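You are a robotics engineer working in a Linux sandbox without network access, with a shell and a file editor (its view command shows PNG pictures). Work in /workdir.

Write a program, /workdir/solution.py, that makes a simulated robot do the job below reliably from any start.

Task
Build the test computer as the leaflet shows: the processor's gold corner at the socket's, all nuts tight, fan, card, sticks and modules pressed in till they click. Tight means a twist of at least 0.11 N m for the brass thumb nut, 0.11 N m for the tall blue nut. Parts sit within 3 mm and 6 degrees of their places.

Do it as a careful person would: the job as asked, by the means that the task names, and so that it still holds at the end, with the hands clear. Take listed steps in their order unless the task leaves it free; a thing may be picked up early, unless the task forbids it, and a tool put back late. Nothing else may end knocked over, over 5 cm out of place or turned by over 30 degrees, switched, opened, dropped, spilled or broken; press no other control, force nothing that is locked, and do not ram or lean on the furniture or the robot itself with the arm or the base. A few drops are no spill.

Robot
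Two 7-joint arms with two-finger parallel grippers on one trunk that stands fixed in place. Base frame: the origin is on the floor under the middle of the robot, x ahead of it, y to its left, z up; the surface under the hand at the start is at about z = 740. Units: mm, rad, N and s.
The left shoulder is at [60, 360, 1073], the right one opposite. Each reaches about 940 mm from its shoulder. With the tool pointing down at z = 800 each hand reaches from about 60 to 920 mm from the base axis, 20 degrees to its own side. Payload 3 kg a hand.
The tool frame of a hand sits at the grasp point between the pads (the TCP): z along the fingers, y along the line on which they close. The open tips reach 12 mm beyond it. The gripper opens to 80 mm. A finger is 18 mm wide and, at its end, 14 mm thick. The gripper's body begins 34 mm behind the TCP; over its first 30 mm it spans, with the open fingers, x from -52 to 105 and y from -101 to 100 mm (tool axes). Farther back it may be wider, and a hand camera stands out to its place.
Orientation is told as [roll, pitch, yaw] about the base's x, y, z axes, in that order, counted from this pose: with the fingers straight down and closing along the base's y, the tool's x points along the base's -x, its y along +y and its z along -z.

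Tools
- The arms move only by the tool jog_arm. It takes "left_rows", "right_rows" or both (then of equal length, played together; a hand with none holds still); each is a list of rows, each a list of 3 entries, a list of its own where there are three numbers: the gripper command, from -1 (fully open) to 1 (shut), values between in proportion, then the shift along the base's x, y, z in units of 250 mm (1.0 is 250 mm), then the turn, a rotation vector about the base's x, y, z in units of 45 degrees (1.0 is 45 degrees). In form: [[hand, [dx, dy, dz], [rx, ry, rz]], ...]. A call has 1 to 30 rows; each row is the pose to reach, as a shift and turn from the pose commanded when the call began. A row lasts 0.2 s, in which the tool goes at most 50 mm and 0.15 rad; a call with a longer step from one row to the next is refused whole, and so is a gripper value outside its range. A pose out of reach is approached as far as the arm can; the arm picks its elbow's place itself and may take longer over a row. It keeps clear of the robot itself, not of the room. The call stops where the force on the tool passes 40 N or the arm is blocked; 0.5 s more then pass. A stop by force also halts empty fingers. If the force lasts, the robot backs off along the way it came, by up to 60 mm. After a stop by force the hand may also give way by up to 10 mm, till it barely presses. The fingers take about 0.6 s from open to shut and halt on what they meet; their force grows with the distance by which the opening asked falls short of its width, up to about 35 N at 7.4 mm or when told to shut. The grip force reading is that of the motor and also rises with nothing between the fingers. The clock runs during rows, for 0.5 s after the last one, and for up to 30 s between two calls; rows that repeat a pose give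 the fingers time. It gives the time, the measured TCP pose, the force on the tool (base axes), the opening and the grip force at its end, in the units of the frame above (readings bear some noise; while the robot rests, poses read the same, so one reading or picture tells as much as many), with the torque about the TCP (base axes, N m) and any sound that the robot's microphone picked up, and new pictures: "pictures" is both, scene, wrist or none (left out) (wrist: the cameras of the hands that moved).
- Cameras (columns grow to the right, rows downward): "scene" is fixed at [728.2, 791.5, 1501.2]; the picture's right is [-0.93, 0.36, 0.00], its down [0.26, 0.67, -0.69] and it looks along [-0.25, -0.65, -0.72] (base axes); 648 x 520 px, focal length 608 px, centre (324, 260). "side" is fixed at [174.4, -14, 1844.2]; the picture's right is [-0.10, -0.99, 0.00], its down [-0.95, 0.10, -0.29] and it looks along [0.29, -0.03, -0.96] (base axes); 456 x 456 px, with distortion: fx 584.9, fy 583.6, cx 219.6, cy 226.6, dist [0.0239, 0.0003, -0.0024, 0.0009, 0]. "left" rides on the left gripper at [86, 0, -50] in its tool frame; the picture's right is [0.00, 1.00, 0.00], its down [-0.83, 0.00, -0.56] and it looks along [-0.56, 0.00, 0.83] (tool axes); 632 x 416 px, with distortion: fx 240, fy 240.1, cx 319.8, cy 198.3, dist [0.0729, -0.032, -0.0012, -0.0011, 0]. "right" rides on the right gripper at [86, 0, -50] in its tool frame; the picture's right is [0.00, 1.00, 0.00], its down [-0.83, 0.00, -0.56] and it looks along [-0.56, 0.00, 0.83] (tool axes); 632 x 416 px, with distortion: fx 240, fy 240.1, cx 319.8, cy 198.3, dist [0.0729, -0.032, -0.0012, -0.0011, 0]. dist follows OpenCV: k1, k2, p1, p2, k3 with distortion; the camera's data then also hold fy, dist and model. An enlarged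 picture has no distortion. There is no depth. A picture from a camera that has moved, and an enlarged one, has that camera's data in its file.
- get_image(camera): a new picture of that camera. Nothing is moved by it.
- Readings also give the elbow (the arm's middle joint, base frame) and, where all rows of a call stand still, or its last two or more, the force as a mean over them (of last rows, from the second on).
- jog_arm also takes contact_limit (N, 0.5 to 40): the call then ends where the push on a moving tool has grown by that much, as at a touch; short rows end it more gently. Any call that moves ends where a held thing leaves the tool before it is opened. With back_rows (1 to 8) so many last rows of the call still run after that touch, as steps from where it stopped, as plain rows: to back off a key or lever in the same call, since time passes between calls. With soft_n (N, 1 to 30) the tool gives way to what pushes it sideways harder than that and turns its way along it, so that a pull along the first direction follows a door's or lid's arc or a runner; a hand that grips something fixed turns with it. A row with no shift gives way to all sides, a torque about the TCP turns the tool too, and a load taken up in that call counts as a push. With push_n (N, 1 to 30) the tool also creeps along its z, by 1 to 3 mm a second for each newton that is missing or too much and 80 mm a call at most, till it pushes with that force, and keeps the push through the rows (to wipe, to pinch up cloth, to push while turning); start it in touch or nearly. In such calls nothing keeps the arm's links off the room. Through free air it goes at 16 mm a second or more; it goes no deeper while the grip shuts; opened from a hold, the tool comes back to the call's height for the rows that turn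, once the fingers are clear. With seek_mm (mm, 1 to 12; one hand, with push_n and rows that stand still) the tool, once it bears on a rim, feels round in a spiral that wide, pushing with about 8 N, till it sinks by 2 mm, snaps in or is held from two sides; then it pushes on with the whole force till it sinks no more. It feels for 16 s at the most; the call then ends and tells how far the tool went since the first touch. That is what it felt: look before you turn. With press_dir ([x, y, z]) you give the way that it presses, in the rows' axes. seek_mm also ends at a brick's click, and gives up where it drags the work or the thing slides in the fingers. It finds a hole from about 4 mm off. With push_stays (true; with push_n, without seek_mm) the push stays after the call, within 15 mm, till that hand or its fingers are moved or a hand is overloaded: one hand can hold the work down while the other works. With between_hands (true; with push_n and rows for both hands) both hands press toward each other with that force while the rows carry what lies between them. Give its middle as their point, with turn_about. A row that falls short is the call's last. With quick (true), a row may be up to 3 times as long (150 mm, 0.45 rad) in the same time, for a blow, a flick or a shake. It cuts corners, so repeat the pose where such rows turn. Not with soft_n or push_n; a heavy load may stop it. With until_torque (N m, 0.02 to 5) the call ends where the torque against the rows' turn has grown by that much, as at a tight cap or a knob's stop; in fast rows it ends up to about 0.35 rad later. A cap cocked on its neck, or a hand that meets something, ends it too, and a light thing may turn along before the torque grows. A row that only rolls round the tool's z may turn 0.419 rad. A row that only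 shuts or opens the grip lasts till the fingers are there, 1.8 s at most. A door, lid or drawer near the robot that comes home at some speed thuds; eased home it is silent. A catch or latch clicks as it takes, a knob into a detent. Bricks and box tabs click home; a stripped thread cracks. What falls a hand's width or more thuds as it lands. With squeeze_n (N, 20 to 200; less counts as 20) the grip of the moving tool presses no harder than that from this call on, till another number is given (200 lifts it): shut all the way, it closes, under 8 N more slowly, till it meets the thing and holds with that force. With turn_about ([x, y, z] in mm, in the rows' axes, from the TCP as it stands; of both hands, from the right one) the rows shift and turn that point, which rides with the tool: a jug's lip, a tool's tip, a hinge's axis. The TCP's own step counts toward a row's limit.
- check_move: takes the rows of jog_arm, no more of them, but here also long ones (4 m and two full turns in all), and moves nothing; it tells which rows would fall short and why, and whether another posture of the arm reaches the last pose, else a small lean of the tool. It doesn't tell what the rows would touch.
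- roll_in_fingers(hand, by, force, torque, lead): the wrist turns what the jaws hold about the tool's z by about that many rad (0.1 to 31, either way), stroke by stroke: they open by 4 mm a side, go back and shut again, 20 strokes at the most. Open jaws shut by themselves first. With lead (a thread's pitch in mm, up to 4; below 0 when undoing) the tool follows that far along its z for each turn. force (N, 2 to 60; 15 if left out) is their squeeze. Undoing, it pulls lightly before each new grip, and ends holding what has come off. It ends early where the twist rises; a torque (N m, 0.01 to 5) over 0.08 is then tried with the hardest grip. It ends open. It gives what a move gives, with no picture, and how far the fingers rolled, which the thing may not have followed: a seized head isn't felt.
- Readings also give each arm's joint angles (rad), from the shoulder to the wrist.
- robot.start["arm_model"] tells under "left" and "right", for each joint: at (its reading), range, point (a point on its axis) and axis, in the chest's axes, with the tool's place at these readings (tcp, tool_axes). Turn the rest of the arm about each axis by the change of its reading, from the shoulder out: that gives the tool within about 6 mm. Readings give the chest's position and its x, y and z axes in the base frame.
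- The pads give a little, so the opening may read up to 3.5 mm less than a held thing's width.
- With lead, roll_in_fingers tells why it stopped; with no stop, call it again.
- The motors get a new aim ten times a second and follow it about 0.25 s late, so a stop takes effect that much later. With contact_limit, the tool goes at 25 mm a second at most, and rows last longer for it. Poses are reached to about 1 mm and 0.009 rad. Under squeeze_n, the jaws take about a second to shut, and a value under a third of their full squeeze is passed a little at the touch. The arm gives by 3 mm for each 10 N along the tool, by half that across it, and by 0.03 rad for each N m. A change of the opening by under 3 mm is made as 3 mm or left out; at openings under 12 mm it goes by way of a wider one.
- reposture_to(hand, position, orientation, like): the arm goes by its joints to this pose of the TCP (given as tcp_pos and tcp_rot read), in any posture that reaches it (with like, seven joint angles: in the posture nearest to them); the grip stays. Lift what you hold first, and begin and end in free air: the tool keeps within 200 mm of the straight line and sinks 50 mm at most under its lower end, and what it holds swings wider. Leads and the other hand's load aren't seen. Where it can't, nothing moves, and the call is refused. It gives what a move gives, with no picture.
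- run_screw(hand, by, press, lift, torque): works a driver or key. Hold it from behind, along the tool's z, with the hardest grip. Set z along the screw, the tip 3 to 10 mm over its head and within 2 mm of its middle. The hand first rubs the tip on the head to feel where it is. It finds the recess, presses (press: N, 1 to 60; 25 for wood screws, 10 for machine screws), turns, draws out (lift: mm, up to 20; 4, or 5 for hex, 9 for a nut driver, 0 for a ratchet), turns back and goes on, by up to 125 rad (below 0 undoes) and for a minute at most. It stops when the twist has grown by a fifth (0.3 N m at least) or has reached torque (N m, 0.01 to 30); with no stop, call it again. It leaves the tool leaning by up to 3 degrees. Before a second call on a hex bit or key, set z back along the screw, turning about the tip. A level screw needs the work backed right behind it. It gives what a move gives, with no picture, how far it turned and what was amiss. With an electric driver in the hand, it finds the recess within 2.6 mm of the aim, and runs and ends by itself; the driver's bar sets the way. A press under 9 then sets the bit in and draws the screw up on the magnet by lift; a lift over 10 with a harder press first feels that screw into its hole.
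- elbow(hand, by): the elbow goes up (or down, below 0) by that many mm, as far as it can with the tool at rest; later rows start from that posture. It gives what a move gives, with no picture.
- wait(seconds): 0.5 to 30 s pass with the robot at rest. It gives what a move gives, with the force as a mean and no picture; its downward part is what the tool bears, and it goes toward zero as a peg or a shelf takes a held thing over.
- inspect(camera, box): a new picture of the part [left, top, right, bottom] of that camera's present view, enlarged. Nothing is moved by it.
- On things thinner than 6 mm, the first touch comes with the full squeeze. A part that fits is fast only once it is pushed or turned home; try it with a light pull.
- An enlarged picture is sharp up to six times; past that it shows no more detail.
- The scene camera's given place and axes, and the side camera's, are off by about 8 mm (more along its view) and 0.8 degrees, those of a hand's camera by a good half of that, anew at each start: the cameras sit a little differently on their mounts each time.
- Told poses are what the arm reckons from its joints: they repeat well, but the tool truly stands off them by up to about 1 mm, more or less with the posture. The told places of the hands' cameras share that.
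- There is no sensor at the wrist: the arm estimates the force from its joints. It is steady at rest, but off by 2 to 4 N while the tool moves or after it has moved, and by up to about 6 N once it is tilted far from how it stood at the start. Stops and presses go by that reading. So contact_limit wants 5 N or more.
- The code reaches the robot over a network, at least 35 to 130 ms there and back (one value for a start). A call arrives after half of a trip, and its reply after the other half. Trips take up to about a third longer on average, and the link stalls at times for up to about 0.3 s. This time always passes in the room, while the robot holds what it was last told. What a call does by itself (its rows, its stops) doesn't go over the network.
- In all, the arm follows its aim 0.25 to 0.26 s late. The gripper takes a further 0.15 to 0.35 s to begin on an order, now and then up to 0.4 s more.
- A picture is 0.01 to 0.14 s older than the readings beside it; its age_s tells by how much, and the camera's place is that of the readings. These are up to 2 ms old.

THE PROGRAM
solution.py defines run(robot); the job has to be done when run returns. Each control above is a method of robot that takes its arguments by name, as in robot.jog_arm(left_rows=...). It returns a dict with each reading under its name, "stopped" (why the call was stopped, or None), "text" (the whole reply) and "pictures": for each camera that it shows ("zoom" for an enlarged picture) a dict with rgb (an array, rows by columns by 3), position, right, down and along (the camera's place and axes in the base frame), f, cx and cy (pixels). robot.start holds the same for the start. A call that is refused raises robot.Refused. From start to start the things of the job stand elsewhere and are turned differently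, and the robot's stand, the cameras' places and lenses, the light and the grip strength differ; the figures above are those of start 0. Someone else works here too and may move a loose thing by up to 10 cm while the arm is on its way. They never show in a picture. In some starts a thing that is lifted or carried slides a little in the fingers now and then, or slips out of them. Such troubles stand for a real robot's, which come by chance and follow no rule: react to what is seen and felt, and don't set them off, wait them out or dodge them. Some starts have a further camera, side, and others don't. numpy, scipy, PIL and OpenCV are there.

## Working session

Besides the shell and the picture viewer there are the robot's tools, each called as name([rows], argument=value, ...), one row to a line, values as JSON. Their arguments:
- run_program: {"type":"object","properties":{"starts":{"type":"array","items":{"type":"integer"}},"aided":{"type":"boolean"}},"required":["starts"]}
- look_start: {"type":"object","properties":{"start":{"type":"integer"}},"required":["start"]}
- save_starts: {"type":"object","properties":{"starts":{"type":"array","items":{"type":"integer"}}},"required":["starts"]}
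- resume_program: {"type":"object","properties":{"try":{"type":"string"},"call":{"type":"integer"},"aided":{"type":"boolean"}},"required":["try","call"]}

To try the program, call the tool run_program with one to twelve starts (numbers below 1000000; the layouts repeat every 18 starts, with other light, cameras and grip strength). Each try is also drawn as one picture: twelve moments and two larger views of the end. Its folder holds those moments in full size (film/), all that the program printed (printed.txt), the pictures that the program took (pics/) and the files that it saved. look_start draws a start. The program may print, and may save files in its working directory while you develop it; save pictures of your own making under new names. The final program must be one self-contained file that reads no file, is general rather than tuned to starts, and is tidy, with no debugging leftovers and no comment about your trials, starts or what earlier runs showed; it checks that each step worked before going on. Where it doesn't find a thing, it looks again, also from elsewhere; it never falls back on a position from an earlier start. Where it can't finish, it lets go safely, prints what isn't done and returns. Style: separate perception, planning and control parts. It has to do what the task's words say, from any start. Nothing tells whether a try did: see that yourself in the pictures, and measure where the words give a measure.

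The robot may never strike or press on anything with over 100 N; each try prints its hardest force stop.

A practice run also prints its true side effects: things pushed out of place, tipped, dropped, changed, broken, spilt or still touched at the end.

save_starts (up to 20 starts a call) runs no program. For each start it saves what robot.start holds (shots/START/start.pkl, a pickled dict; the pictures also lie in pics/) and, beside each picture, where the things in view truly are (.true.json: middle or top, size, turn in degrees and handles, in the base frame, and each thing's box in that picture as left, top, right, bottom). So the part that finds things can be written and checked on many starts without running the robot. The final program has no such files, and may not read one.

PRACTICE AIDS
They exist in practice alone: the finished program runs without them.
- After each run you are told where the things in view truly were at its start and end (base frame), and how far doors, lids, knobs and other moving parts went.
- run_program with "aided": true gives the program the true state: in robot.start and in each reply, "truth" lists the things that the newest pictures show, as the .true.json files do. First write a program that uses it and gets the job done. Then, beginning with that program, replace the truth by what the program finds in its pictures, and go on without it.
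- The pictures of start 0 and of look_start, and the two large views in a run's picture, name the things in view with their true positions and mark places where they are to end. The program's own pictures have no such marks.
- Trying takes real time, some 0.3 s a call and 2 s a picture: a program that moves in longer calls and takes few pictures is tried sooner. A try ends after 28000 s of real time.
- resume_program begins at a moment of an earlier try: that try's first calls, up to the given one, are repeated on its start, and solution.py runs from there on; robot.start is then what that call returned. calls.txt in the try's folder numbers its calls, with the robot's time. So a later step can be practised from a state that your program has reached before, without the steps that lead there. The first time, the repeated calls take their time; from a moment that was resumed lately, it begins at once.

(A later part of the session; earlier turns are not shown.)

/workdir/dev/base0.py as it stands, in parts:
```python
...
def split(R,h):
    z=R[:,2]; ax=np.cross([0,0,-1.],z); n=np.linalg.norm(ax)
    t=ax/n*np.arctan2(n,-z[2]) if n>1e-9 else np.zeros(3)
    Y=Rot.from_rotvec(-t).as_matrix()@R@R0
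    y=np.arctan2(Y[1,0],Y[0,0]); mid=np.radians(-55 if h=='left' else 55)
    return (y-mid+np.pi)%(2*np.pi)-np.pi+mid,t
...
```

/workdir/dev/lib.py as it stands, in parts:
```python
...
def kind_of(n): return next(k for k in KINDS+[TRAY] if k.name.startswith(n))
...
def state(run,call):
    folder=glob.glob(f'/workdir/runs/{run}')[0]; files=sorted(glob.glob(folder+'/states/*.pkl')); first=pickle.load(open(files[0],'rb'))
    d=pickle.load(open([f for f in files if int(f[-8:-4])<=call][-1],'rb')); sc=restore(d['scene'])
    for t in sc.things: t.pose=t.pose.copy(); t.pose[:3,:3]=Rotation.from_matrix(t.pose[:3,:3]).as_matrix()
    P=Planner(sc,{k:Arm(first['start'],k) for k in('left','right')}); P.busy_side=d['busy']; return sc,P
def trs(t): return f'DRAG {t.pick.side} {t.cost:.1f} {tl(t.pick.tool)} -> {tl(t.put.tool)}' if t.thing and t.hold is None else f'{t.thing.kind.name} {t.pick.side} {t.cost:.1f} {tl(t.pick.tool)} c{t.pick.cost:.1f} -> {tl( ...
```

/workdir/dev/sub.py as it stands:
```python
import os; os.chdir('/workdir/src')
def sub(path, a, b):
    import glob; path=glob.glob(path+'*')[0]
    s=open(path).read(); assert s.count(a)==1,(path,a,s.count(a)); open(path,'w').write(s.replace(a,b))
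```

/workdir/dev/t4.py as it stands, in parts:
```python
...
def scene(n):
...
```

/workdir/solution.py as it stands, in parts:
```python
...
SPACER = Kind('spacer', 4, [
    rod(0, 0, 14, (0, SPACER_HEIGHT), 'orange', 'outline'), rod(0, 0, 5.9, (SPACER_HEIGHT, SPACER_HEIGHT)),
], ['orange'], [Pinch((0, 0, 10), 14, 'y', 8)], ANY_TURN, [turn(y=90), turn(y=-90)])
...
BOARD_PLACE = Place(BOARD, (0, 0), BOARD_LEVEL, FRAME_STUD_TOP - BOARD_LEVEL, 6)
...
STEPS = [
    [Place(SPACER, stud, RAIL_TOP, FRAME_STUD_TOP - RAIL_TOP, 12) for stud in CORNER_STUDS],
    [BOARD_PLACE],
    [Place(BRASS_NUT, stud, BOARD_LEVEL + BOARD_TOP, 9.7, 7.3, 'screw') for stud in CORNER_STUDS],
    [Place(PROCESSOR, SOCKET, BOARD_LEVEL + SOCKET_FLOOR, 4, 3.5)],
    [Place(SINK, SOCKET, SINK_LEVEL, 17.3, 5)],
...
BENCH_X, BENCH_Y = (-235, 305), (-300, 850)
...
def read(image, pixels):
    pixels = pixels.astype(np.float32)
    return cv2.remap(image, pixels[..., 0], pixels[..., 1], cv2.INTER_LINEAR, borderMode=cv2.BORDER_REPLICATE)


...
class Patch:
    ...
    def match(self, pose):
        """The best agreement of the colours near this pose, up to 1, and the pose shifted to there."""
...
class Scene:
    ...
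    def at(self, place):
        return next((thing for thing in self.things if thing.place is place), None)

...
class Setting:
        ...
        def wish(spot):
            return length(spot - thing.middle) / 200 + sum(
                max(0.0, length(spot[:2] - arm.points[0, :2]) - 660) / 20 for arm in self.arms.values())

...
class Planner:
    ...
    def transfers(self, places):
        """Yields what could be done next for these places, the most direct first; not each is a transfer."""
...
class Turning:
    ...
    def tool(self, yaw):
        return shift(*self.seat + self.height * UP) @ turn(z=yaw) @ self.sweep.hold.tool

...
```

View /workdir/v/a.png

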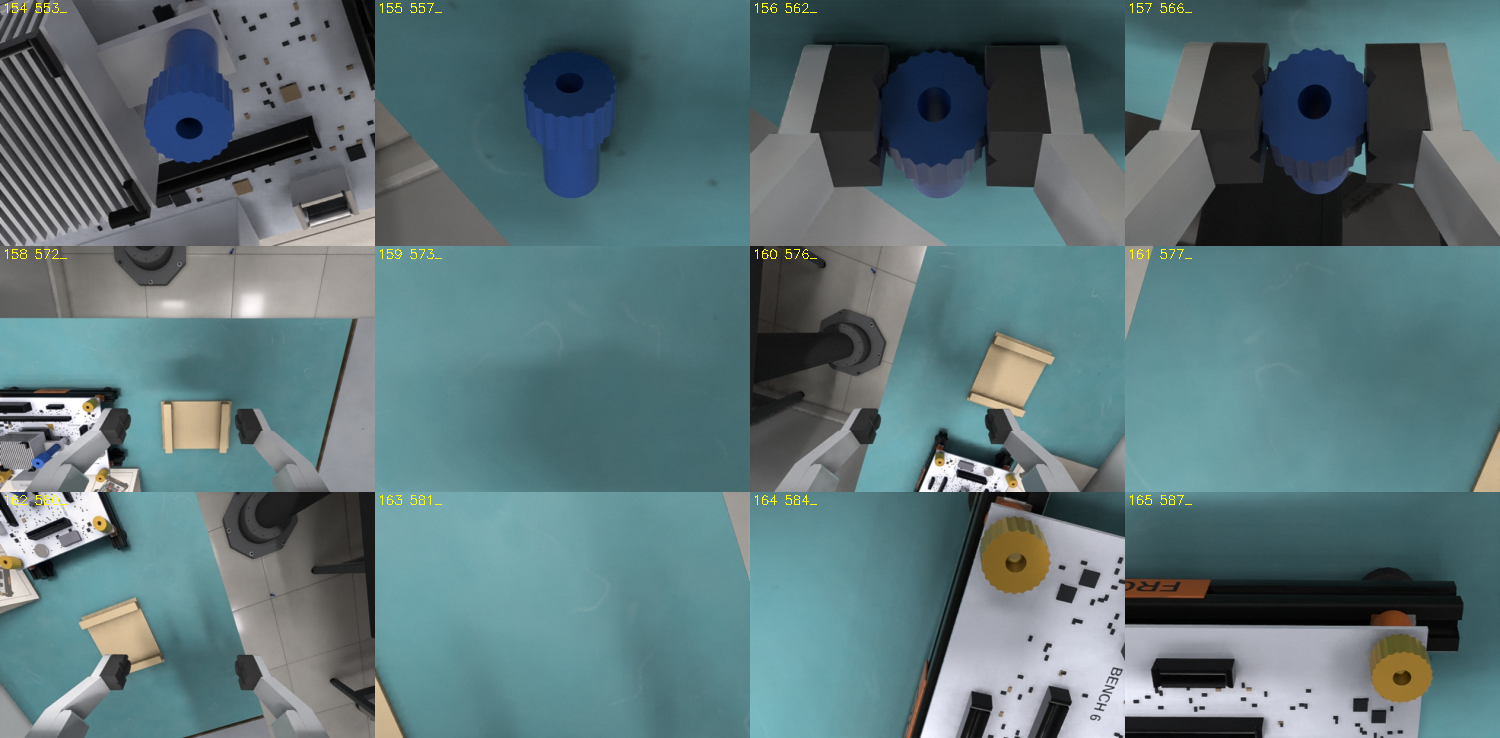

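```bash
cd /workdir; cat > dev/ends.py <<'E'
import sys,glob,cv2,numpy as np
rows=[]
for d in sorted(glob.glob(f'/workdir/runs/{sys.argv[1]}_*')):
    f=sorted(glob.glob(d+'/film/*.png'))[-1]; im=cv2.imread(f)
    hsv=cv2.cvtColor(im,cv2.COLOR_BGR2HSV); m=((hsv[...,0]>105)&(hsv[...,0]<120)&(hsv[...,1]>130)&(hsv[...,2]>60)).astype('f4')
    y,x=np.unravel_index(cv2.GaussianBlur(m,(0,0),25).argmax(),m.shape); x=np.clip(x,90,im.shape[1]-90); y=np.clip(y,80,im.shape[0]-80)
    c=cv2.resize(im[y-80:y+80,x-90:x+90],None,fx=2.1,fy=2.1,interpolation=cv2.INTER_CUBIC); cv2.putText(c,d[-3:],(3,16),0,0.6,(0,255,255),2); rows.append(c)
while len(rows)%4: rows.append(rows[0]*0)
cv2.imwrite('/workdir/v/a.png',np.vstack([np.hstack(rows[i:i+4]) for i in range(0,len(rows),4)]))
E
python3 dev/ends.py 037; grep -n "def free_poses" -B2 -A75 src/44_plan*; grep -n "BENCH_X\|BENCH_Y" src/*.py
```

```text
208-                yield pose
209-
210:    def free_poses(self, thing, wish, rests):
211-        """Yields poses on the bare bench that a part could take, the best first.
212-
213-        wish gives a spot's cost; rests are the ways to lie there, each with a cost.
214-        """
215-        kind, spots = thing.kind, self.scene.spots[self.scene.seen]
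216-        wishes = [wish(spot) for spot in spots]
217-        options = [(4 + wish(pose[:3, 3]), pose) for pose in self.board_rest_poses(thing)] if kind is BOARD else []
218-        for change, rest in rests:
219-            for yaw in range(0, 360 // len(kind.turns) if abs(rest[2, 2]) > 0.999 else 360, 30):
220-                pose = turn(z=yaw) @ rest
221-                outline = carry(pose, kind.skin[::len(kind.skin) // 500 + 1])
222-                gaps = self.gaps[self.relief.cells(spots[:, None] + outline)].min(1)
223-                options += [(change + max(0.0, 60 - gap) / 8 + cost, shift(*spot[:2], TABLE) @ pose)
224-                            for spot, gap, cost in zip(spots, gaps, wishes) if gap > 6]
225-        chosen = {}
226-        for _, pose in sorted(options, key=leading):
227-            near = chosen.setdefault(pose[:3, :3].tobytes(), [])
228-            if all(length(other - pose[:2, 3]) > 50 for other in near):
229-                near.append(pose[:2, 3])
230-                yield pose
231-
232-    def laying(self, thing, side, hold):
233-        """Where a hand can lay down what it holds, if may be so that either hand can take it again."""
234-        def wish(spot):
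235-            return length(spot - thing.middle) / 200 + sum(
236-                max(0.0, length(spot[:2] - arm.points[0, :2]) - 660) / 20 for arm in self.arms.values())
237-
238-        kind, best = thing.kind, NO_STANCE
239-        rest = kind.resting(righting(hold)[1])
240-        rest = shift(z=max(0.0, 1 - carry(rest @ hold.tool, hold.fingers)[:, 2].min())) @ rest
241-        for rank, pose in enumerate(itertools.islice(self.free_poses(thing, wish, [(0, rest)]), 120)):
242-            stance = self.stance(side, hold, alike(kind, pose) if pose[2, 2] > 0.999 else [pose])
243-            cost = stance.cost + 0.05 * rank
244-            if cost < best.cost:
245-                cost += (20, 4, 0)[len(self.sides_for(kind, self.scene.settled(kind, pose), limit=EASY / 2))]
246-            best = cheapest([best, stance._replace(cost=cost)], best)
247-        return best
248-
249-    def salvage(self, thing):
250-        """A transfer that takes a part out of a cramped or askew pose by any hold, to a free spot."""
251-        overturned = thing.kind in SQUAT and thing.pose[2, 2] < -0.3
252-        options = [(hold.cost + lean_cost(thing.pose @ hold.tool), hold) for hold in rough_holds(thing)]
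253-        options = [(cost if overturned else cost + righting(hold)[0], hold) for cost, hold in options
254-                   if self.relief.headroom(carry(thing.pose @ hold.tool, hold.fingers), 1) > 0.5]
255-        best, layings = NO_TRANSFER, 0
256-        for (cost, hold), side in itertools.product(sorted(options, key=leading), self.arms):
257-            pick = self.stance(side, hold, [thing.pose]) if cost + 3 < best.cost and layings < 6 else NO_STANCE
258-            if cost + pick.cost + 3 < best.cost and hold.fits:
259-                begun, layings = Transfer(cost + pick.cost, thing, hold, pick), layings + 1
260-                best = cheapest([best, self.turned_over(begun) if overturned else self.laid(begun, side, hold)], best)
261-        return best
262-
263-    def laid(self, transfer, side, hold):
264-        """A transfer that is begun, ended on a free spot by the hand with this hold."""
265-        put = self.laying(transfer.thing, side, hold)
266-        return transfer._replace(cost=transfer.cost + put.cost, put=put)
267-
268-    def turned_over(self, transfer):
269-        """A transfer that is begun, ended by the other hand, which takes the part from its top."""
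270-        giving, side = transfer.hold, transfer.pick.side
271-        holds = sorted(rough_holds(Thing(giving.kind, np.eye(4))), key=lambda hold: hold.cost + lean_cost(hold.tool))
272-        takings = itertools.islice((hold for hold in holds if hold.fits and giving.clears(hold)), 8)
273-        handover = min((self.meeting(side, giving, hold) for hold in takings),
274-                       key=lambda option: option.cost + option.hold.cost, default=None)
275-        if handover is None:
276-            return NO_TRANSFER
277-        passed = transfer._replace(cost=transfer.cost + handover.cost, handover=handover)
278-        return self.laid(passed, next(other for other in self.arms if other != side), handover.hold)
279-
280-    def takings(self, kind, pose):
281-        """The costs, holds and stances with which either hand could have a part, leaning but little."""
282-        found = {}
283-        for (cost, hold), side in itertools.product(holds_for(kind, pose, most_lean=33), self.arms):
284-            shallow = length(hold.tool[:3, 3] - hold.pinch.spot) > 0.7 * hold.pinch.slack
285-            key = side, hold.pinch, hold.tool[:3, :3].tobytes(), shallow
src/22_parts.py:209:BENCH_X, BENCH_Y = (-235, 305), (-300, 850)
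src/22_parts.py:217:NEXT_BENCH = [box((-300, 900), (BENCH_Y[1] + 15, 1500), (0, 70)), box((-300, 900), (BENCH_Y[1] + 190, 1500), (0, 400))]
src/36_scene.py:44:        self.corner = tray @ shift(BENCH_X[1], BENCH_Y[0])
src/36_scene.py:45:        self.top = box(BENCH_X, BENCH_Y, (0, 40)).moved(tray)
src/36_scene.py:46:        self.ground = box(BENCH_X + np.array([8, -8]), BENCH_Y + np.array([8, -8]), (0, 1)).moved(tray)
src/36_scene.py:47:        spots = carry(tray, [(x, y, 8) for x in np.arange(BENCH_X[0] + 10, BENCH_X[1], 15)
src/36_scene.py:48:                             for y in np.arange(BENCH_Y[0] + 10, BENCH_Y[1], 15)])
src/44_plan.py:477:        room = elbow_y - self.scene.tray[1, 3] - BENCH_Y[0]
```

View /workdir/v/a.png

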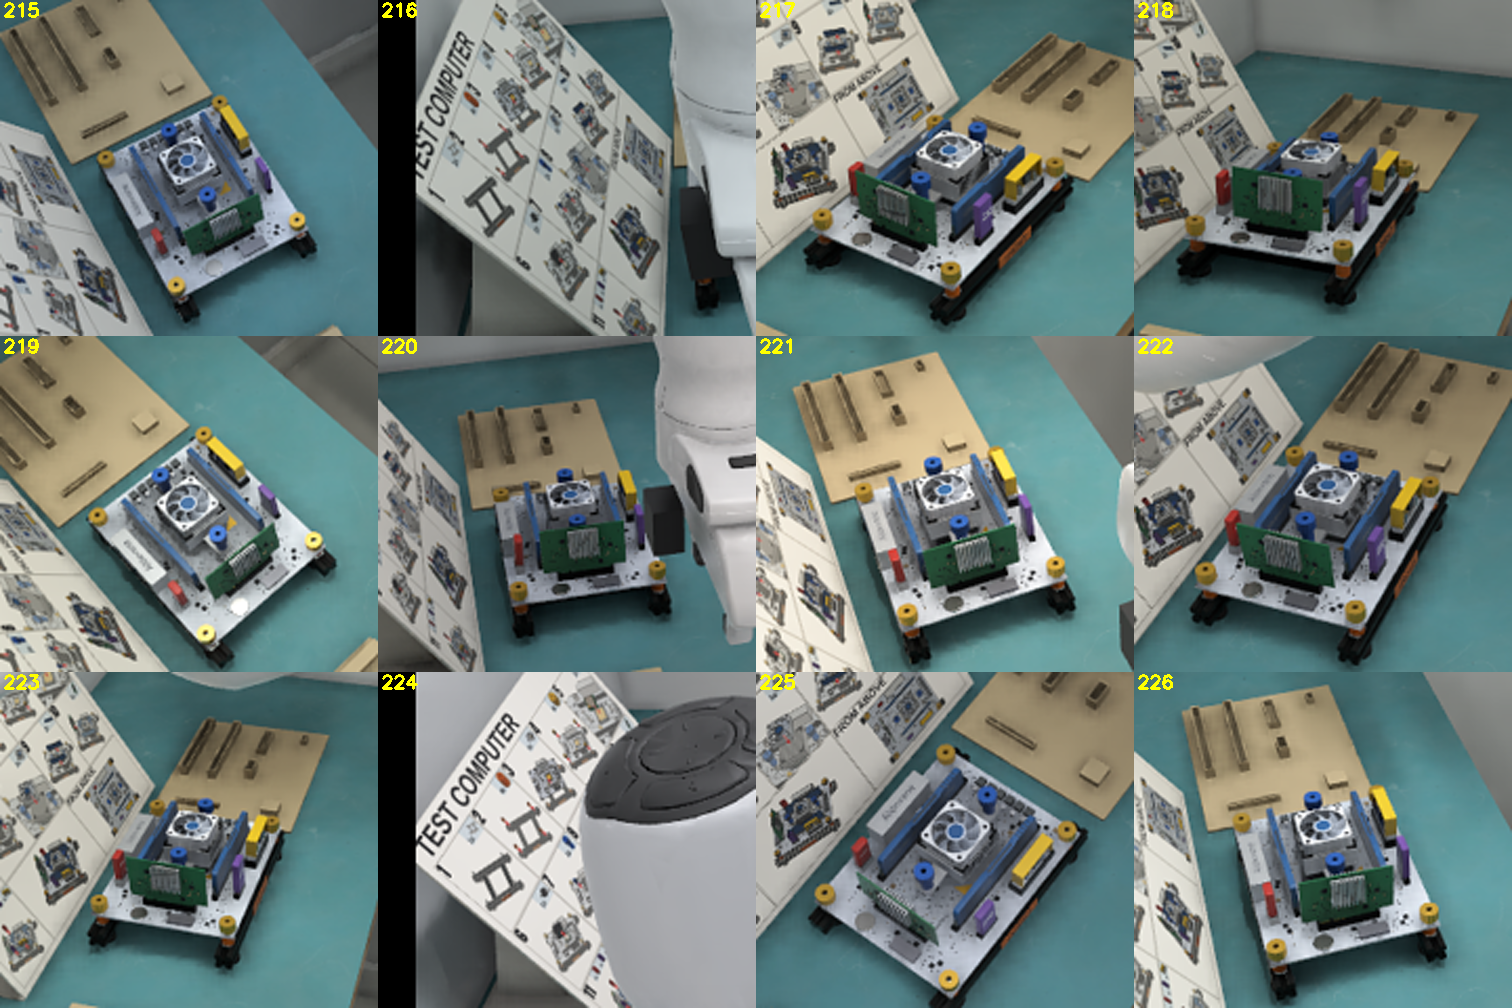

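```bash
cd /workdir; sed -n 1,209p src/44_plan.py; sed -n 503,640p src/44_plan.py
```

```text
# ---------------------------------------------------------------------------
# Planning: holds, transfers, routes and viewpoints
# ---------------------------------------------------------------------------

MOST_LEAN = 52.0
LOOK_BACK = 65.0
EASY = 24.0
DRAGS = 45.0, 90.0, 135.0
ELBOW_ROOM = 115.0
HANDS_APART, FINGERS_APART = 14.0, 6.0
LAYING_TOOLS = np.array([turn(x=roll) @ tool_pose((0, 0, 0), 0, pitch) for roll in (0, -9, 9, -18, 18)
                         for pitch in range(-24, 49 - abs(roll), 4)])

Stance = namedtuple('Stance', 'cost side tool part', defaults=(None, None, None))
Transfer = namedtuple('Transfer', 'cost thing hold pick put place handover', defaults=(None,) * 6)
Handover = namedtuple('Handover', 'cost hold part', defaults=(None, None))
Sweep = namedtuple('Sweep', 'cost side hold first last', defaults=(None,) * 4)
Passage = namedtuple('Passage', 'stops posture onward', defaults=(None, ()))
NO_STANCE, NO_TRANSFER = Stance(np.inf), Transfer(np.inf)


def cheapest(options, default):
    return min(options, key=lambda option: option.cost, default=default)


def lean_of(tools):
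    return np.degrees(np.arccos(np.clip(-tools[..., 2, 2], -1, 1)))


def lean_cost(tools, most=MOST_LEAN):
    return np.where(lean_of(tools) <= most, (lean_of(tools) / 15) ** 2, np.inf)[()]


class Hold:
    """A way to hold a part: tool is the tool's pose in the part's axes."""

    def __init__(self, kind, pinch, tool, cost):
        self.kind, self.pinch, self.tool, self.cost = kind, pinch, tool, cost
        self.opening, self.release = (min(OPEN, pinch.width + play) for play in pinch.plays)

    @property
    def fingers(self):
        return finger_skin(self.pinch.width, max(self.opening, self.release))

    @functools.cache
    def clears(self, other):
        """Whether two hands can have this hold and another on one part."""
        return all(solid.distance(carry(inverse(other.tool) @ self.tool, points[::3])).min() > room
                   for points, solids, room in ((self.fingers, finger_solids(other.opening), FINGERS_APART),
                                                (body_skin(), HAND_BODY + finger_solids(other.opening), HANDS_APART))
                   for solid in solids)

    def fits(self):
        """Whether the hand keeps off the rest of the part."""
        skin = carry(inverse(self.tool), self.kind.skin)
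        return (all(solid.distance(skin).min() > 4 for solid in HAND_BODY)
                and all(solid.distance(skin).min() > 0 for solid in finger_solids(self.opening)))


@functools.cache
def holds_of(kind):
    holds = []
    for rank, pinch in enumerate(kind.pinches):
        offsets = [(0.0, short) for short in np.linspace(0, pinch.slack, 1 + int(np.ceil(pinch.slack / 1.5)))]
        offsets += [(aside, pinch.slack) for aside in (-5.5, -3, 3, 5.5) if pinch.slack > 7]
        for sign, pitch in itertools.product((1, -1), range(-180, 180, 4)):
            across = turn(x=90 * sign) if pinch.axis[2] else turn(z=heading(sign * pinch.axis) - 90)
            tool = shift(*pinch.spot) @ across @ tool_pose((0, 0, 0), 0, pitch)
            if pinch.pointing is None or angle_between(tool[:3, 2], pinch.pointing) < 7:
                holds += [Hold(kind, pinch, tool @ shift(aside, 0, -short),
                               min(rank, 1) + pinch.risk + 0.2 * short + 0.7 * abs(aside)) for aside, short in offsets]
    return holds, np.array([hold.tool for hold in holds]), np.array([hold.cost for hold in holds])


def holds_for(kind, *poses, most_lean=MOST_LEAN):
    """The holds that serve a part in all of these poses, with their costs, the best first."""
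    holds, tools, costs = holds_of(kind)
    costs = costs + sum(lean_cost(pose @ tools, most_lean) for pose in poses)
    return [(costs[index], holds[index]) for index in np.argsort(costs, kind='stable') if costs[index] < np.inf]


def alike(kind, pose):
    """The poses that a part could just as well be said to have."""
    if abs(pose[2, 2]) > 0.9:
        return [pose @ turn(z=yaw) for yaw in kind.turns]
    return [pose, pose @ shift(z=SPACER_HEIGHT) @ turn(x=180)] if kind is SPACER else [pose]


def rough_holds(thing):
    """Yields holds from above on a part as it lies, whichever way that is."""
    kind, to_part = thing.kind, inverse(thing.pose)
    square = heading(min(thing.pose[:3, :3].T, key=lambda axis: abs(axis[2])))
    for yaw, along in itertools.product(range(0, 180, 10), (0, -1, 1) + (-1.9, 1.9) * int(kind.radius > 50)):
        frame = shift(*thing.middle) @ turn(z=square + yaw)
        skin = carry(inverse(frame) @ thing.pose, kind.skin)
        x = along * max(5.0, 0.45 * skin[:, 0].max())
        between, *beside = (skin[np.abs(skin[:, 0] - x - aside) < 10] for aside in (0, -4, 4))
        low, high = between.min(0), between.max(0)
        flanks = [between[np.abs(between[:, 1] - y) < 1.5] for y in (low[1], high[1])]
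        offsets = np.max([flank.min(0) for flank in flanks], 0) - np.min([flank.max(0) for flank in flanks], 0)
        skew = np.maximum(offsets, 0) @ (1, 0, 0.6)
        wedge = np.ptp([np.ptp(strip[:, 1]) if len(strip) else 0 for strip in beside])
        enough = min(flank[:, 2].max() for flank in flanks) - 2.5
        shallowest = max(low[2] + 1, enough)
        risk = 2 * abs(along) + skew + 2.5 * wedge + 8 * (shallowest - enough)
        spot = frame @ shift(x, (low[1] + high[1]) / 2, shallowest + FINGER_TIP)
        pinch = Pinch((to_part @ spot)[:3, 3], round(high[1] - low[1]), (to_part @ frame)[:3, 1], 0, (8, 14))
        depths = (6, 4, 2, 0) if pinch.width < OPEN - 8 else ()
        for deeper, half, pitch in itertools.product(depths, (0, 180), range(-45, 46, 15)):
            tool = tool_pose((0, 0, 0), half, pitch)
            corner = min(carry(tool, [(-9, 0, FINGER_TIP), (9, 0, FINGER_TIP)]), key=lambda point: point[2])
            tool = shift(-corner[0] * min(1, abs(pitch) / 45), 0, -FINGER_TIP - deeper - corner[2]) @ tool
            cost = pinch.width / 10 + risk + (6 - deeper) * (0.4 + abs(pitch) / 15)
            yield Hold(kind, pinch, to_part @ spot @ tool, cost)


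def righting(hold):
    """The cost and the pose in which to lay down a held part: as nearly upright as may be, a keyed one flat."""
    kind, poses = hold.kind, LAYING_TOOLS @ inverse(hold.tool)
    ups = np.array([rest[2, :3] for rest in (kind.rests[1:] if kind in KEYED else kind.rests[:1])])
    agreement = poses[:, 2, :3] @ ups.T
    agreement = np.abs(agreement) if kind in KEYED else agreement
    costs = lean_cost(LAYING_TOOLS) + np.degrees(np.arccos(np.clip(agreement.max(1), -1, 1))) / 2.5
    return costs.min(), placed(poses[costs.argmin()], (0, 0, 0)) @ shift(*-kind.middle)


def backed(tool, distance):
    """The tool drawn up by a distance, along the faces of its pads."""
    return shift(*distance * unit(UP - tool[2, 1] * tool[:3, 1])) @ tool


def lookout(tool):
    """From where the hand's camera has a good view of what the tool is to reach."""
    return shift(z=LOOK_BACK) @ tool


class Setting:
    """The bench without the parts to be moved, and with any places filled: where could a hand stand?"""

    def __init__(self, planner, without, filled):
        self.planner, self.scene, self.arms = planner, planner.scene, planner.arms
        parts = [(thing.kind, thing.pose) for thing in self.scene.things if thing not in without]
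        parts += [(place.kind, self.scene.pose_of(place)) for place in filled]
        solids = [solid.moved(pose) for kind, pose in parts for solid in kind.bodies]
        self.relief = Relief(self.scene.corner, solids, planner.fixed.heights)
        self.stances = {}

    def tool_cost(self, side, tool, fingers, limit=np.inf):
        """What speaks against a pose, its lean apart; not worked out beyond the limit."""
        arm = self.arms[side]
        if not arm.may_reach(tool):
            return np.inf
        cost = (arm.twist(tool) / 110) ** 2 + (max(0.0, -arm.sign * tool[1, 3] - 60) / 70) ** 2
        cost += self.planner.shunning(side, tool)
        for term in (lambda: self.relief.crowding(tool, fingers), lambda: self.planner.strain(side, tool)):
            cost = cost + term() if cost < limit else np.inf
        return cost

    def stance(self, side, hold, poses):
        """The best way for a hand to have this hold on a part in one of these poses."""
        key = side, hold, poses[0].tobytes()
        if key not in self.stances:
            arm, best = self.arms[side], NO_STANCE
            for pose in sorted(poses, key=lambda pose: abs(arm.twist(pose @ hold.tool))):
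                tool = pose @ hold.tool
                cost = self.tool_cost(side, tool, hold.fingers, best.cost)
                if cost < best.cost and self.planner.strain(side, lookout(tool)) < np.inf:
                    best = Stance(cost, side, tool, pose)
            self.stances[key] = best
        return self.stances[key]

    def transfer(self, thing, start, goal, place=None, limit=np.inf):
        """The best way to take a part at one pose and to let it go at another."""
        starts, goals = alike(thing.kind, start), alike(thing.kind, goal)
        best = Transfer(limit)
        for (cost, hold), side in itertools.product(holds_for(thing.kind, start, goal), self.arms):
            cost += 0.5 * (side != self.planner.busy_side)
            if cost < best.cost and hold.fits:
                put = self.stance(side, hold, goals)
                pick = self.stance(side, hold, starts) if cost + put.cost < best.cost else NO_STANCE
                if cost + pick.cost + put.cost < best.cost:
                    best = Transfer(cost + pick.cost + put.cost, thing, hold, pick, put, place)
        return best if best.thing else NO_TRANSFER

    def sides_for(self, kind, pose, *others, limit=np.inf):
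        """The hands that could have a part in this pose, with a hold that would serve other poses too."""
        poses, holds = alike(kind, pose), holds_for(kind, pose, *others)
        return [side for side in self.arms if any(
            hold.fits and cost + self.stance(side, hold, poses).cost < limit for cost, hold in holds if cost < limit)]

    def gaps(self):
        """For each cell, the distance to the nearest that is not known to be bare bench."""
        bare = np.zeros(self.relief.heights.shape, np.uint8)
        bare[self.relief.cells(self.scene.spots[self.scene.seen])] = 1
        bare = cv2.dilate(bare, np.ones((17, 17), np.uint8)) & (self.relief.heights < TABLE + 0.5)
        return cv2.distanceTransform(bare, cv2.DIST_L2, 5)

    def board_rest_poses(self, board):
        """Yields the other poses that the mainboard could take on its rest, without covering a known part."""
        others = np.array([thing.middle for thing in self.scene.things if thing is not board])
        for x, y, yaw in itertools.product((-36, -18, 0, 18, 36), (-40, 0, 40), range(0, 360, 90)):
            pose = self.scene.tray @ ON_BOARD_REST @ shift(x, y) @ turn(z=yaw)
            differs = length((pose - board.pose)[:2, 3]) > 20 or abs(pose[:3, 0] @ board.pose[:3, 0]) < 0.8
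            if (differs and self.relief.headroom(carry(pose, BOARD.skin), 4) > -0.5
                    and BOARD.bodies[0].distance(carry(inverse(pose), others) * (1, 1, 0)).min() > 14):
                yield pose

    def transfers(self, places):
        """Yields what could be done next for these places, the most direct first; not each is a transfer."""
        place = max(places, key=self.remoteness)
        if place is BOARD_PLACE:
            yield self.forestalling()
        for on_build in (True, False):
            things = [thing for thing in self.scene.loose(place.kind) if self.scene.on_build(thing) == on_build]
            yield self.delivery(place, things)
            for thing in sorted(things, key=lambda thing: not thing.fallen):
                yield from self.freeings(thing)

    def freeings(self, thing):
        """Yields what could be done about a part that cannot go to its place from where it lies."""
        setting = self.setting(thing)
        if thing.fallen:
            dragging = setting.dragging(thing)
            yield cheapest([setting.salvage(thing), dragging._replace(cost=dragging.cost + 40)], None)
        yield self.clearing(thing)
        if not thing.fallen and thing.kind not in KEYED + [BOARD]:
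            yield setting.salvage(thing)

    def remoteness(self, place):
        return min(length(self.goal(place)[:3, 3] - arm.points[0]) for arm in self.arms.values())

    def delivery(self, place, things):
        """The transfer of one of some parts to a place, or else one that leads up to it."""
        goal, best = self.goal(place), NO_TRANSFER
        settings = {thing: self.setting(thing) for thing in things}
        for thing, setting in settings.items():
            best = cheapest([best, setting.conveyance(thing, thing.pose, goal, place, best.cost)], best)
        for thing, setting in settings.items() if best.cost > 36 else ():
            relay = setting.detour(
                thing, goal, lambda spot: (length(spot - thing.middle) + length(spot - goal[:3, 3])) / 200)
            best = cheapest([best, relay._replace(cost=relay.cost + 14)], best)
        return best

    def forestalling(self):
        """A transfer that moves a part which the growing build would put out of reach."""
        for number, places in enumerate(STEPS):
            filled = [place for earlier in STEPS[:number] for place in earlier if not self.scene.at(place)]
            for thing in self.scene.loose(places[0].kind) if BOARD_PLACE in filled else ():
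                later = self.setting(thing, *self.scene.of(BOARD), filled=filled)
                if not later.sides_for(thing.kind, thing.pose, limit=EASY):
                    now = self.setting(thing)
                    transfer = now.detour(thing, self.goal(places[0]), lambda spot: length(spot - thing.middle) / 200,
                                          self.setting(thing, filled=filled))
                    if transfer.thing and transfer.pick.cost < EASY / 2:
                        return transfer
        return NO_TRANSFER

    def clearing(self, thing):
        """A transfer that takes a neighbour out of the way to a part."""
        others = [other for other in self.scene.loose() if other is not thing
                  and length(other.middle - thing.middle) < 125 + other.kind.radius]
        others.sort(key=lambda other: (not self.setting(thing, other).sides_for(thing.kind, thing.pose),
                                       length(other.middle - thing.middle) - other.kind.radius))
        transfers = (self.removal(other, thing.middle) for other in others
                     if other.kind not in KEYED or abs(other.pose[2, 2]) < 0.9)
        return next((transfer for transfer in transfers if transfer.thing), NO_TRANSFER)

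    def uncovering(self, board):
        """A transfer that shifts the mainboard off as many as may be of the spots not yet seen."""
        setting = self.setting(board)
        for pose in sorted(setting.board_rest_poses(board), key=lambda pose: len(self.scene.covered(pose, 12))):
            transfer = setting.transfer(board, board.pose, pose, limit=EASY / 2)
            if transfer.thing and len(self.scene.covered(pose)) < len(self.scene.covered(board.pose)):
                return transfer
        return self.removal(board, self.scene.covered(board.pose).mean(0))

    def removal(self, thing, avoided):
        """A transfer that takes a part well away from a point."""
        clear = 150 + thing.kind.radius
        return self.setting(thing).detour(
            thing, None, lambda spot: max(0.0, clear - length(spot - avoided)) / 12 + length(spot - thing.middle) / 200)
```

```bash
cd /workdir; python3 - <<'E'
import cv2
im=cv2.imread('/workdir/runs/037_start216/film.png'); 
import glob
F=sorted(glob.glob('/workdir/runs/037_start216/pics/*.png'),key=lambda f:int(f.split('/')[-1].split('_')[0]))
import numpy as np
a=im[600:,640:]; b=cv2.resize(cv2.imread(F[-1]),(608,400)); cv2.imwrite('/workdir/v/b.png',np.hstack([a,b]))
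E
grep -n "def detour" -A42 src/44_plan.py; sed -n 38,62p src/36_scene.py; grep -h "ASIDE" runs/036*/log.txt -H | sed 's/log.txt.*TRANSFER//' | cut -c10-120 | head -60; cat dev/t7.py
```

```text
324:    def detour(self, thing, goal, wish, later=None):
325-        """A transfer to a free spot from which the part can go on to its goal, if it has one.
326-
327-        later is the setting in which it will go on, where that is not this one.
328-        """
329-        kind, later = thing.kind, later or self
330-        takers = self.sides_for(kind, thing.pose)
331-        givers = takers if goal is None else later.sides_for(kind, goal, thing.pose) or later.sides_for(kind, goal)
332-
333-        def cost_of(spot):
334-            return wish(spot) + sum(min(max(0.0, length(spot[:2] - self.arms[side].points[0, :2]) - 620) / 15
335-                                        for side in sides) for sides in (takers, givers))
336-
337-        rests = [(0 if rest[2, 2] > 0.9 else 1 + angle_between(rest[2, :3], thing.pose[2, :3]) / 10, rest)
338-                 for rest in kind.rests if abs(rest[2, 2]) < 0.9 or kind not in KEYED]
339-        found, tries = [], bool(takers and givers) * (60 if kind in KEYED else 600)
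340-        for rank, pose in enumerate(itertools.islice(later.free_poses(thing, cost_of, rests), tries)):
341-            limit = cheapest(found, NO_TRANSFER).cost - 0.03 * rank
342-            second = Transfer(0.0) if goal is None else later.conveyance(thing, pose, goal, limit=limit)
343-            first = self.transfer(thing, thing.pose, pose, limit=limit - second.cost) if second.cost < limit else second
344-            if first.thing:
345-                found.append(first._replace(cost=first.cost + second.cost + 0.03 * rank))
346-            if found and 0.03 * rank > 0.1 * found[-1].cost:
347-                break
348-        return cheapest(found, NO_TRANSFER)
349-
350-    def dragging(self, thing):
351-        """A transfer without a hold: shut fingers bear on a part and draw it to where there is more room."""
352-        skin, fingers = carry(thing.pose, thing.kind.skin), finger_skin(0.0)
353-        tops = Relief(self.scene.corner, moved(thing.kind.bodies, thing.pose))
354-
355-        def hindrance(way):
356-            scraping = sum(self.relief.hemming(skin + gone * unit(way), 0) for gone in np.arange(length(way), 1, -15))
357-            hemming = sum(self.relief.hemming(skin + way, margin) for margin in (11, 30))
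358-            return 10 * scraping + hemming + length(way) / 90
359-
360-        ways = [turn(z=yaw)[:3, 0] * drag for yaw in range(0, 360, 5) for drag in DRAGS]
361-        ways = sorted(((hindrance(way), way) for way in ways), key=leading)[:40]
362-        best = NO_TRANSFER
363-        for (cost, way), side, yaw, pitch in itertools.product(ways, self.arms, range(0, 360, 30), (0, 20)):
364-            tool = tool_pose(thing.middle + 60 * UP, yaw, pitch) @ shift(z=-FINGER_TIP)
365-            tool = shift(z=-tops.headroom(carry(tool, fingers), 0)) @ tool
366-            cost += lean_cost(tool)
        self.print_on_leaflet = LEAFLET.moved(leaflet @ ABOVE_MARGIN)
        self.things = []
        self.leads, self.glimpses, self.upset = [], [], set()
        self.supports = moved([*TRAY.solids, PEDESTAL, *BOARD_REST], tray)
        self.screens = [self.leaflet] + moved(HOLDERS, tray)
        self.fixtures = self.supports + self.screens + moved(NEXT_BENCH, tray)
        self.corner = tray @ shift(BENCH_X[1], BENCH_Y[0])
        self.top = box(BENCH_X, BENCH_Y, (0, 40)).moved(tray)
        self.ground = box(BENCH_X + np.array([8, -8]), BENCH_Y + np.array([8, -8]), (0, 1)).moved(tray)
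        spots = carry(tray, [(x, y, 8) for x in np.arange(BENCH_X[0] + 10, BENCH_X[1], 15)
                             for y in np.arange(BENCH_Y[0] + 10, BENCH_Y[1], 15)])
        self.spots = spots[self.leaflet.distance(spots) > 10]
        self.seen = np.zeros(len(self.spots), bool)

    def of(self, kind):
        return [thing for thing in self.things if thing.kind is kind]

    def loose(self, kind=None):
        return [thing for thing in self.things if thing.place is None and kind in (None, thing.kind)]

    def expect(self, kind, spot):
        """Note that one more part of a kind should lie about this spot."""
        self.leads.append(Lead(kind, spot, len(self.of(kind)) + 1))

    def lose(self, thing):
start198/ mainboard left 2.5 (569,394,772 y-50 p0) -> (649,302,772 y-180 p4) ASIDE [ 0. 32. 15.5]
start198/ mainboard left 7.8 (557,390,773 y-53 p-20) -> (649,302,772 y-180 p-16) ASIDE [ 0. 32. 15.5]
start198/ blue nut left 36.7 (458,-27,753 y32 p5) -> (496,255,753 y-30 p5) ASIDE [-2.9 0. 27.7]
start200/ mainboard left 1.4 (693,358,772 y9 p10) -> (594,332,772 y-0 p0) ASIDE [ 0. 32. 15.5]
start200/ mainboard left 1.8 (669,290,782 y-90 p-0) -> (658,375,781 y-0 p0) ASIDE [ 74.5 -10. 25. ]
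start200/ blue nut left 43.3 (501,-124,758 y-191 p2) -> (482,196,758 y-0 p2) ASIDE [-9.1 -2.7 15.5]
start201/ mainboard left 2.2 (505,314,783 y-10 p3) -> (691,291,781 y-90 p4) ASIDE [ 74.5 -10. 25. ]
start201/ blue nut right 36.4 (433,-147,753 y-9 p2) -> (414,86,753 y-240 p2) ASIDE [-3. 0. 27.5]
start203/ yellow module right 29.9 (691,-379,762 y-0 p14) -> (532,-354,758 y0 p14) ASIDE [11.6 0. 30.9]
start204/ blue nut left 46.0 (450,-184,758 y-136 p-2) -> (677,356,758 y-0 p-2) ASIDE [-9.1 2.7 15.5]
start205/ mainboard left 1.9 (528,342,767 y-20 p6) -> (599,202,772 y-0 p8) ASIDE [ 0. 32. 15.5]
start206/ mainboard left 1.5 (739,267,772 y-177 p-0) -> (695,251,772 y0 p0) ASIDE [ 0. 32. 15.5]
start206/ brass nut left 36.1 (602,-85,758 y-194 p-0) -> (574,-24,765 y-60 p27) ASIDE ROUGH [-8.3 -4.4 4.8]
start206/ brass nut left 35.7 (609,-93,758 y-1 p-0) -> (573,134,763 y-60 p8) ASIDE ROUGH [ 0.4 10.1 7.7]
start207/ mainboard left 1.0 (608,309,772 y-64 p0) -> (697,250,772 y-90 p0) ASIDE [ 0. 32. 15.5]
start207/ mainboard left 0.8 (697,249,771 y-90 p7) -> (647,202,772 y0 p0) ASIDE [ 0. 32. 15.5]
start207/ blue nut right 34.4 (471,-129,753 y-2 p5) -> (453,67,753 y90 p5) ASIDE [-2.9 0. 27.7]
start207/ blue nut right 34.9 (484,-211,753 y21 p2) -> (453,66,753 y90 p2) ASIDE [-3. 0. 27.5]
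start208/ blue nut right 35.3 (575,-310,753 y-188 p-3) -> (594,-574,753 y30 p-3) ASIDE [-3. 0. 27.3]
start208/ yellow module right 30.4 (783,-554,758 y1 p-2) -> (589,-573,758 y-240 p-2) ASIDE [-12. -0. 28.4]
start213/ mainboard left 1.3 (542,333,768 y-11 p4) -> (699,292,772 y-0 p8) ASIDE [ 0. 32. 15.5]
start213/ yellow module right 25.3 (671,-435,758 y37 p-0) -> (519,-150,755 y30 p6) ASIDE [ 9. 0. 17.9]
start215/ spacer left 46.0 (562,166,754 y-12 p6) -> (552,257,754 y-60 p6) ASIDE [-6.6 0. 10.7]
start215/ spacer left 58.5 (598,-54,782 y-4 p-15) -> (488,-1,765 y-120 p27) ASIDE ROUGH [-3.4 0.4 0.3]
start215/ mainboard left 2.7 (642,408,783 y55 p-1) -> (649,270,772 y-90 p0) ASIDE [ 0. 32. 15.5]
start215/ mainboard left 4.2 (558,388,785 y-48 p-4) -> (655,344,781 y-180 p4) ASIDE [ 74.5 -10. 25. ]
start215/ spacer left 47.5 (638,189,754 y-2 p2) -> (550,263,754 y-90 p2) ASIDE [-6.7 -0. 9.8]
start215/ spacer left 49.9 (544,251,754 y-90 p6) -> (509,138,754 y-30 p6) ASIDE [-6.6 0. 10.7]
exec(open('/workdir/dev/lib.py').read())
run,call,k=sys.argv[1],int(sys.argv[2]),kind_of(sys.argv[3])
sc,P=state(run,call); places=[p for ps in STEPS for p in ps if p.kind is k and not sc.at(p)]; t0=time.time()
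for th in sc.loose(k):
    print(run,six(th.pose),'tray',sc.tray[:2,3],th.doubtful,th.askew); S=P.setting(th); goal=P.goal(places[0])
    print('takers',S.sides_for(k,th.pose),S.sides_for(k,th.pose,goal),'givers',S.sides_for(k,goal,th.pose),S.sides_for(k,goal))
for t in P.transfers(places):
    print('  ',trs(t),round(time.time()-t0),flush=True)
    if t.thing and len(sys.argv)<5: break
for b in sc.loose(BOARD):
    c=sc.covered(b.pose); t=P.uncovering(b); print("board",six(b.pose),len(c),trs(t),len(sc.covered(t.put.part)),round(time.time()-t0))
```

View /workdir/v/b.png

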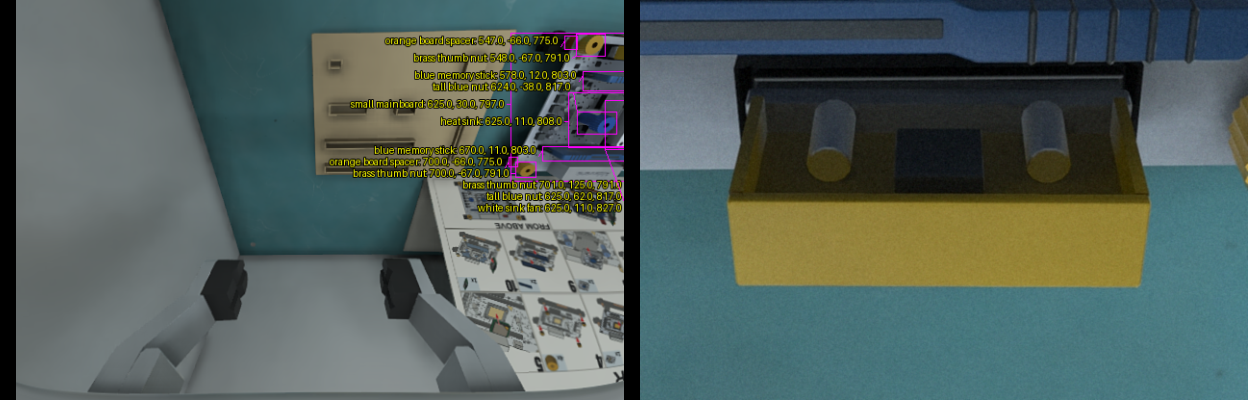

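```bash
cd /workdir; cp solution.py /tmp/solution_037.py; cat > dev/t20.py <<'E'
exec(open('/workdir/dev/lib.py').read())
cases=[]
for f in sorted(glob.glob('/workdir/runs/036*/log.txt')+glob.glob('/workdir/runs/02[6-9]*/log.txt')):
    if '215' in f: continue
    for l in open(f):
        m=re.match(r'\[(\d+)\] TRANSFER (.*?) (left|right) (.*)ASIDE (?!ROUGH)',l)
        if m and m[2]!='mainboard' and glob.glob(f[:-7]+'states/*'): cases.append((f.split('/')[-2],int(m[1]),m[2],m[4]))
cases=cases[::-1][:int(sys.argv[2])][int(sys.argv[1])::2]
for run,call,k,old in cases:
    try: sc,P=state(run,call)
    except Exception as e: continue
    k=kind_of(k); places=[p for ps in STEPS for p in ps if p.kind is k and not sc.at(p)]; t0=time.time()
    if not sc.at(BOARD_PLACE) and k is not SPACER: places=[BOARD_PLACE]
    t=next((t for t in P.transfers(places) if t.thing),None); e=sc.tray[0,3]+BENCH_X[0]
    ox=int(old.split('-> (')[1].split(',')[0])
    print(run[4:],k.name,'old',old.split()[0],round(ox-e),'| new',round(t.put.tool[0,3]-e),trs(t)[len(k.name):-22],round(time.time()-t0),flush=True)
E
cat > /tmp/e.py <<'E'
exec(open('/workdir/dev/sub.py').read())
sub('44','''        wishes = [wish(spot) for spot in spots]
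''','''        brinks = np.maximum(0.0, OFF_THE_EDGE + self.scene.tray[0, 3] + BENCH_X[0] - spots[:, 0]) / 25
        wishes = [wish(spot) for spot in spots] + brinks * kind.round
''')
sub('44','''        wish gives a spot's cost; rests are the ways to lie there, each with a cost.
''','''        wish gives a spot's cost; rests are the ways to lie there, each with a cost.
        What can roll is kept away from the bench's open front edge.
''')
sub('44','''ELBOW_ROOM = 115.0
''','''ELBOW_ROOM = 115.0
OFF_THE_EDGE = 220.0
''')
E
python3 /tmp/e.py; grep -n "\.round\b *=\|def round" -A2 src/22*; (timeout 550 python3 dev/t20.py 0 24 > /tmp/o0 2>&1 & timeout 550 python3 dev/t20.py 1 24 > /tmp/o1 2>&1; wait); cat /tmp/o0 /tmp/o1
```

```text
start213 yellow module old 25.3 69 | new 69  right 25.3 (671,-435,758 y37 p-0) c0.8 -> (519,-150,755 y30 p6) c0.4  36
start208 blue nut old 35.3 95 | new 76  right 37.3 (575,-310,753 y-188 p-3) c1.8 -> (575,-555,753 y60 p-3) c0.8  33
start207 blue nut old 34.4 55 | new 231  left 34.9 (471,-129,753 y-2 p1) c1.7 -> (630,355,753 y0 p2) c0.4  48
start203 yellow module old 29.9 82 | new 82  right 29.9 (691,-379,762 y-0 p14) c3.4 -> (532,-354,758 y0 p14) c0.2  36
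start200 blue nut old 43.3 82 | new 218  left 42.8 (501,-124,758 y-191 p2) c1.8 -> (617,478,758 y60 p2) c2.0  54
start178 blue nut old 45.2 98 | new 342  left 41.9 (452,-88,758 y-119 p-2) c2.0 -> (691,317,758 y-30 p-2) c0.8  60
start176 blue nut old 35.9 70 | new 70  right 36.9 (613,-60,755 y-5 p-3) c1.4 -> (572,-289,755 y90 p-3) c1.1  38
start174 blue nut old 21.8 112 | new 226  left 21.5 (552,-42,756 y-106 p5) c2.2 -> (676,454,756 y-60 p5) c0.2  23
start171 blue nut old 34.8 55 | new 231  left 34.9 (471,-129,753 y-2 p1) c1.7 -> (631,355,753 y0 p2) c0.4  44
start165 blue nut old 37.2 90 | new 319  left 34.9 (432,-147,753 y-9 p1) c2.3 -> (667,399,753 y-30 p2) c0.0  22
start161 heat sink old 29.2 71 | new 86  right 27.3 (675,-107,776 y-267 p-13) c0.5 -> (537,-191,765 y0 p44) c0.4  16
start154 yellow module old 30.5 89 | new 80  right 29.1 (783,-554,758 y1 p-2) c2.1 -> (580,35,758 y-180 p-2) c0.8 ASI 35
start208 yellow module old 30.4 90 | new 90  right 30.4 (783,-554,758 y1 p-2) c2.1 -> (589,-573,758 y-240 p-2) c1.0 ASI 38
start207 blue nut old 34.9 55 | new 230  right 36.7 (484,-211,758 y21 p1) c2.0 -> (629,-524,758 y30 p2) c0.1  29
start204 blue nut old 46.0 328 | new 328  left 45.4 (450,-184,758 y-136 p-2) c5.3 -> (677,356,758 y-0 p-2) c0.6  62
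start201 blue nut old 36.4 65 | new 331  left 34.9 (433,-147,753 y-9 p1) c2.2 -> (680,396,753 y-60 p2) c0.1  24
start198 blue nut old 36.7 96 | new 247  left 34.9 (458,-27,753 y32 p1) c1.7 -> (648,455,753 y0 p2) c0.1  24
start178 blue nut old 38.4 96 | new 341  left 38.3 (399,-87,753 y-49 p-3) c1.8 -> (689,383,753 y-90 p-3) c0.3  98
start175 blue nut old 42.3 217 | new 232  left 40.7 (456,-72,758 y-159 p2) c1.6 -> (631,409,758 y-90 p2) c1.5  40
start171 blue nut old 34.7 55 | new 231  left 36.2 (471,-129,753 y-2 p1) c1.7 -> (631,355,753 y0 p2) c0.4  25
start170 blue nut old 36.1 75 | new 176  left 36.9 (542,-121,753 y-118 p-1) c0.9 -> (676,439,753 y90 p-2) c1.4  37
start161 blue nut old 43.1 53 | new 203  left 45.2 (544,-29,758 y23 p2) c3.8 -> (654,528,758 y60 p2) c1.4  54
start159 yellow module old 24.9 69 | new 70  right 25.3 (671,-436,758 y37 p-1) c0.9 -> (519,-149,755 y30 p6) c0.4  32
start154 blue nut old 35.6 77 | new 135  right 35.9 (530,-201,758 y66 p-29) c3.3 -> (634,-590,773 y45 p52) c0.3  30
```

```bash
cd /workdir; cp /tmp/solution_037.py dev/solution_037.py; cat dev/build.sh; echo '{}' > dev/cfg.json; dev/build.sh dev/hook.py; tail -3 solution.py | cut -c1-150
```

```text
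#!/bin/bash
# build.sh [extra files]: solution.py = src + extras
cd /workdir; cat src/*.py "$@" | sed -e :a -e '/^\n*$/{$d;N;ba' -e '}' > solution.py; python3 -m py_compile solution.py
        for places in STEPS: job.take_step(places)
    except Trouble as e: print('Stopped',e)
    job.finish()
```

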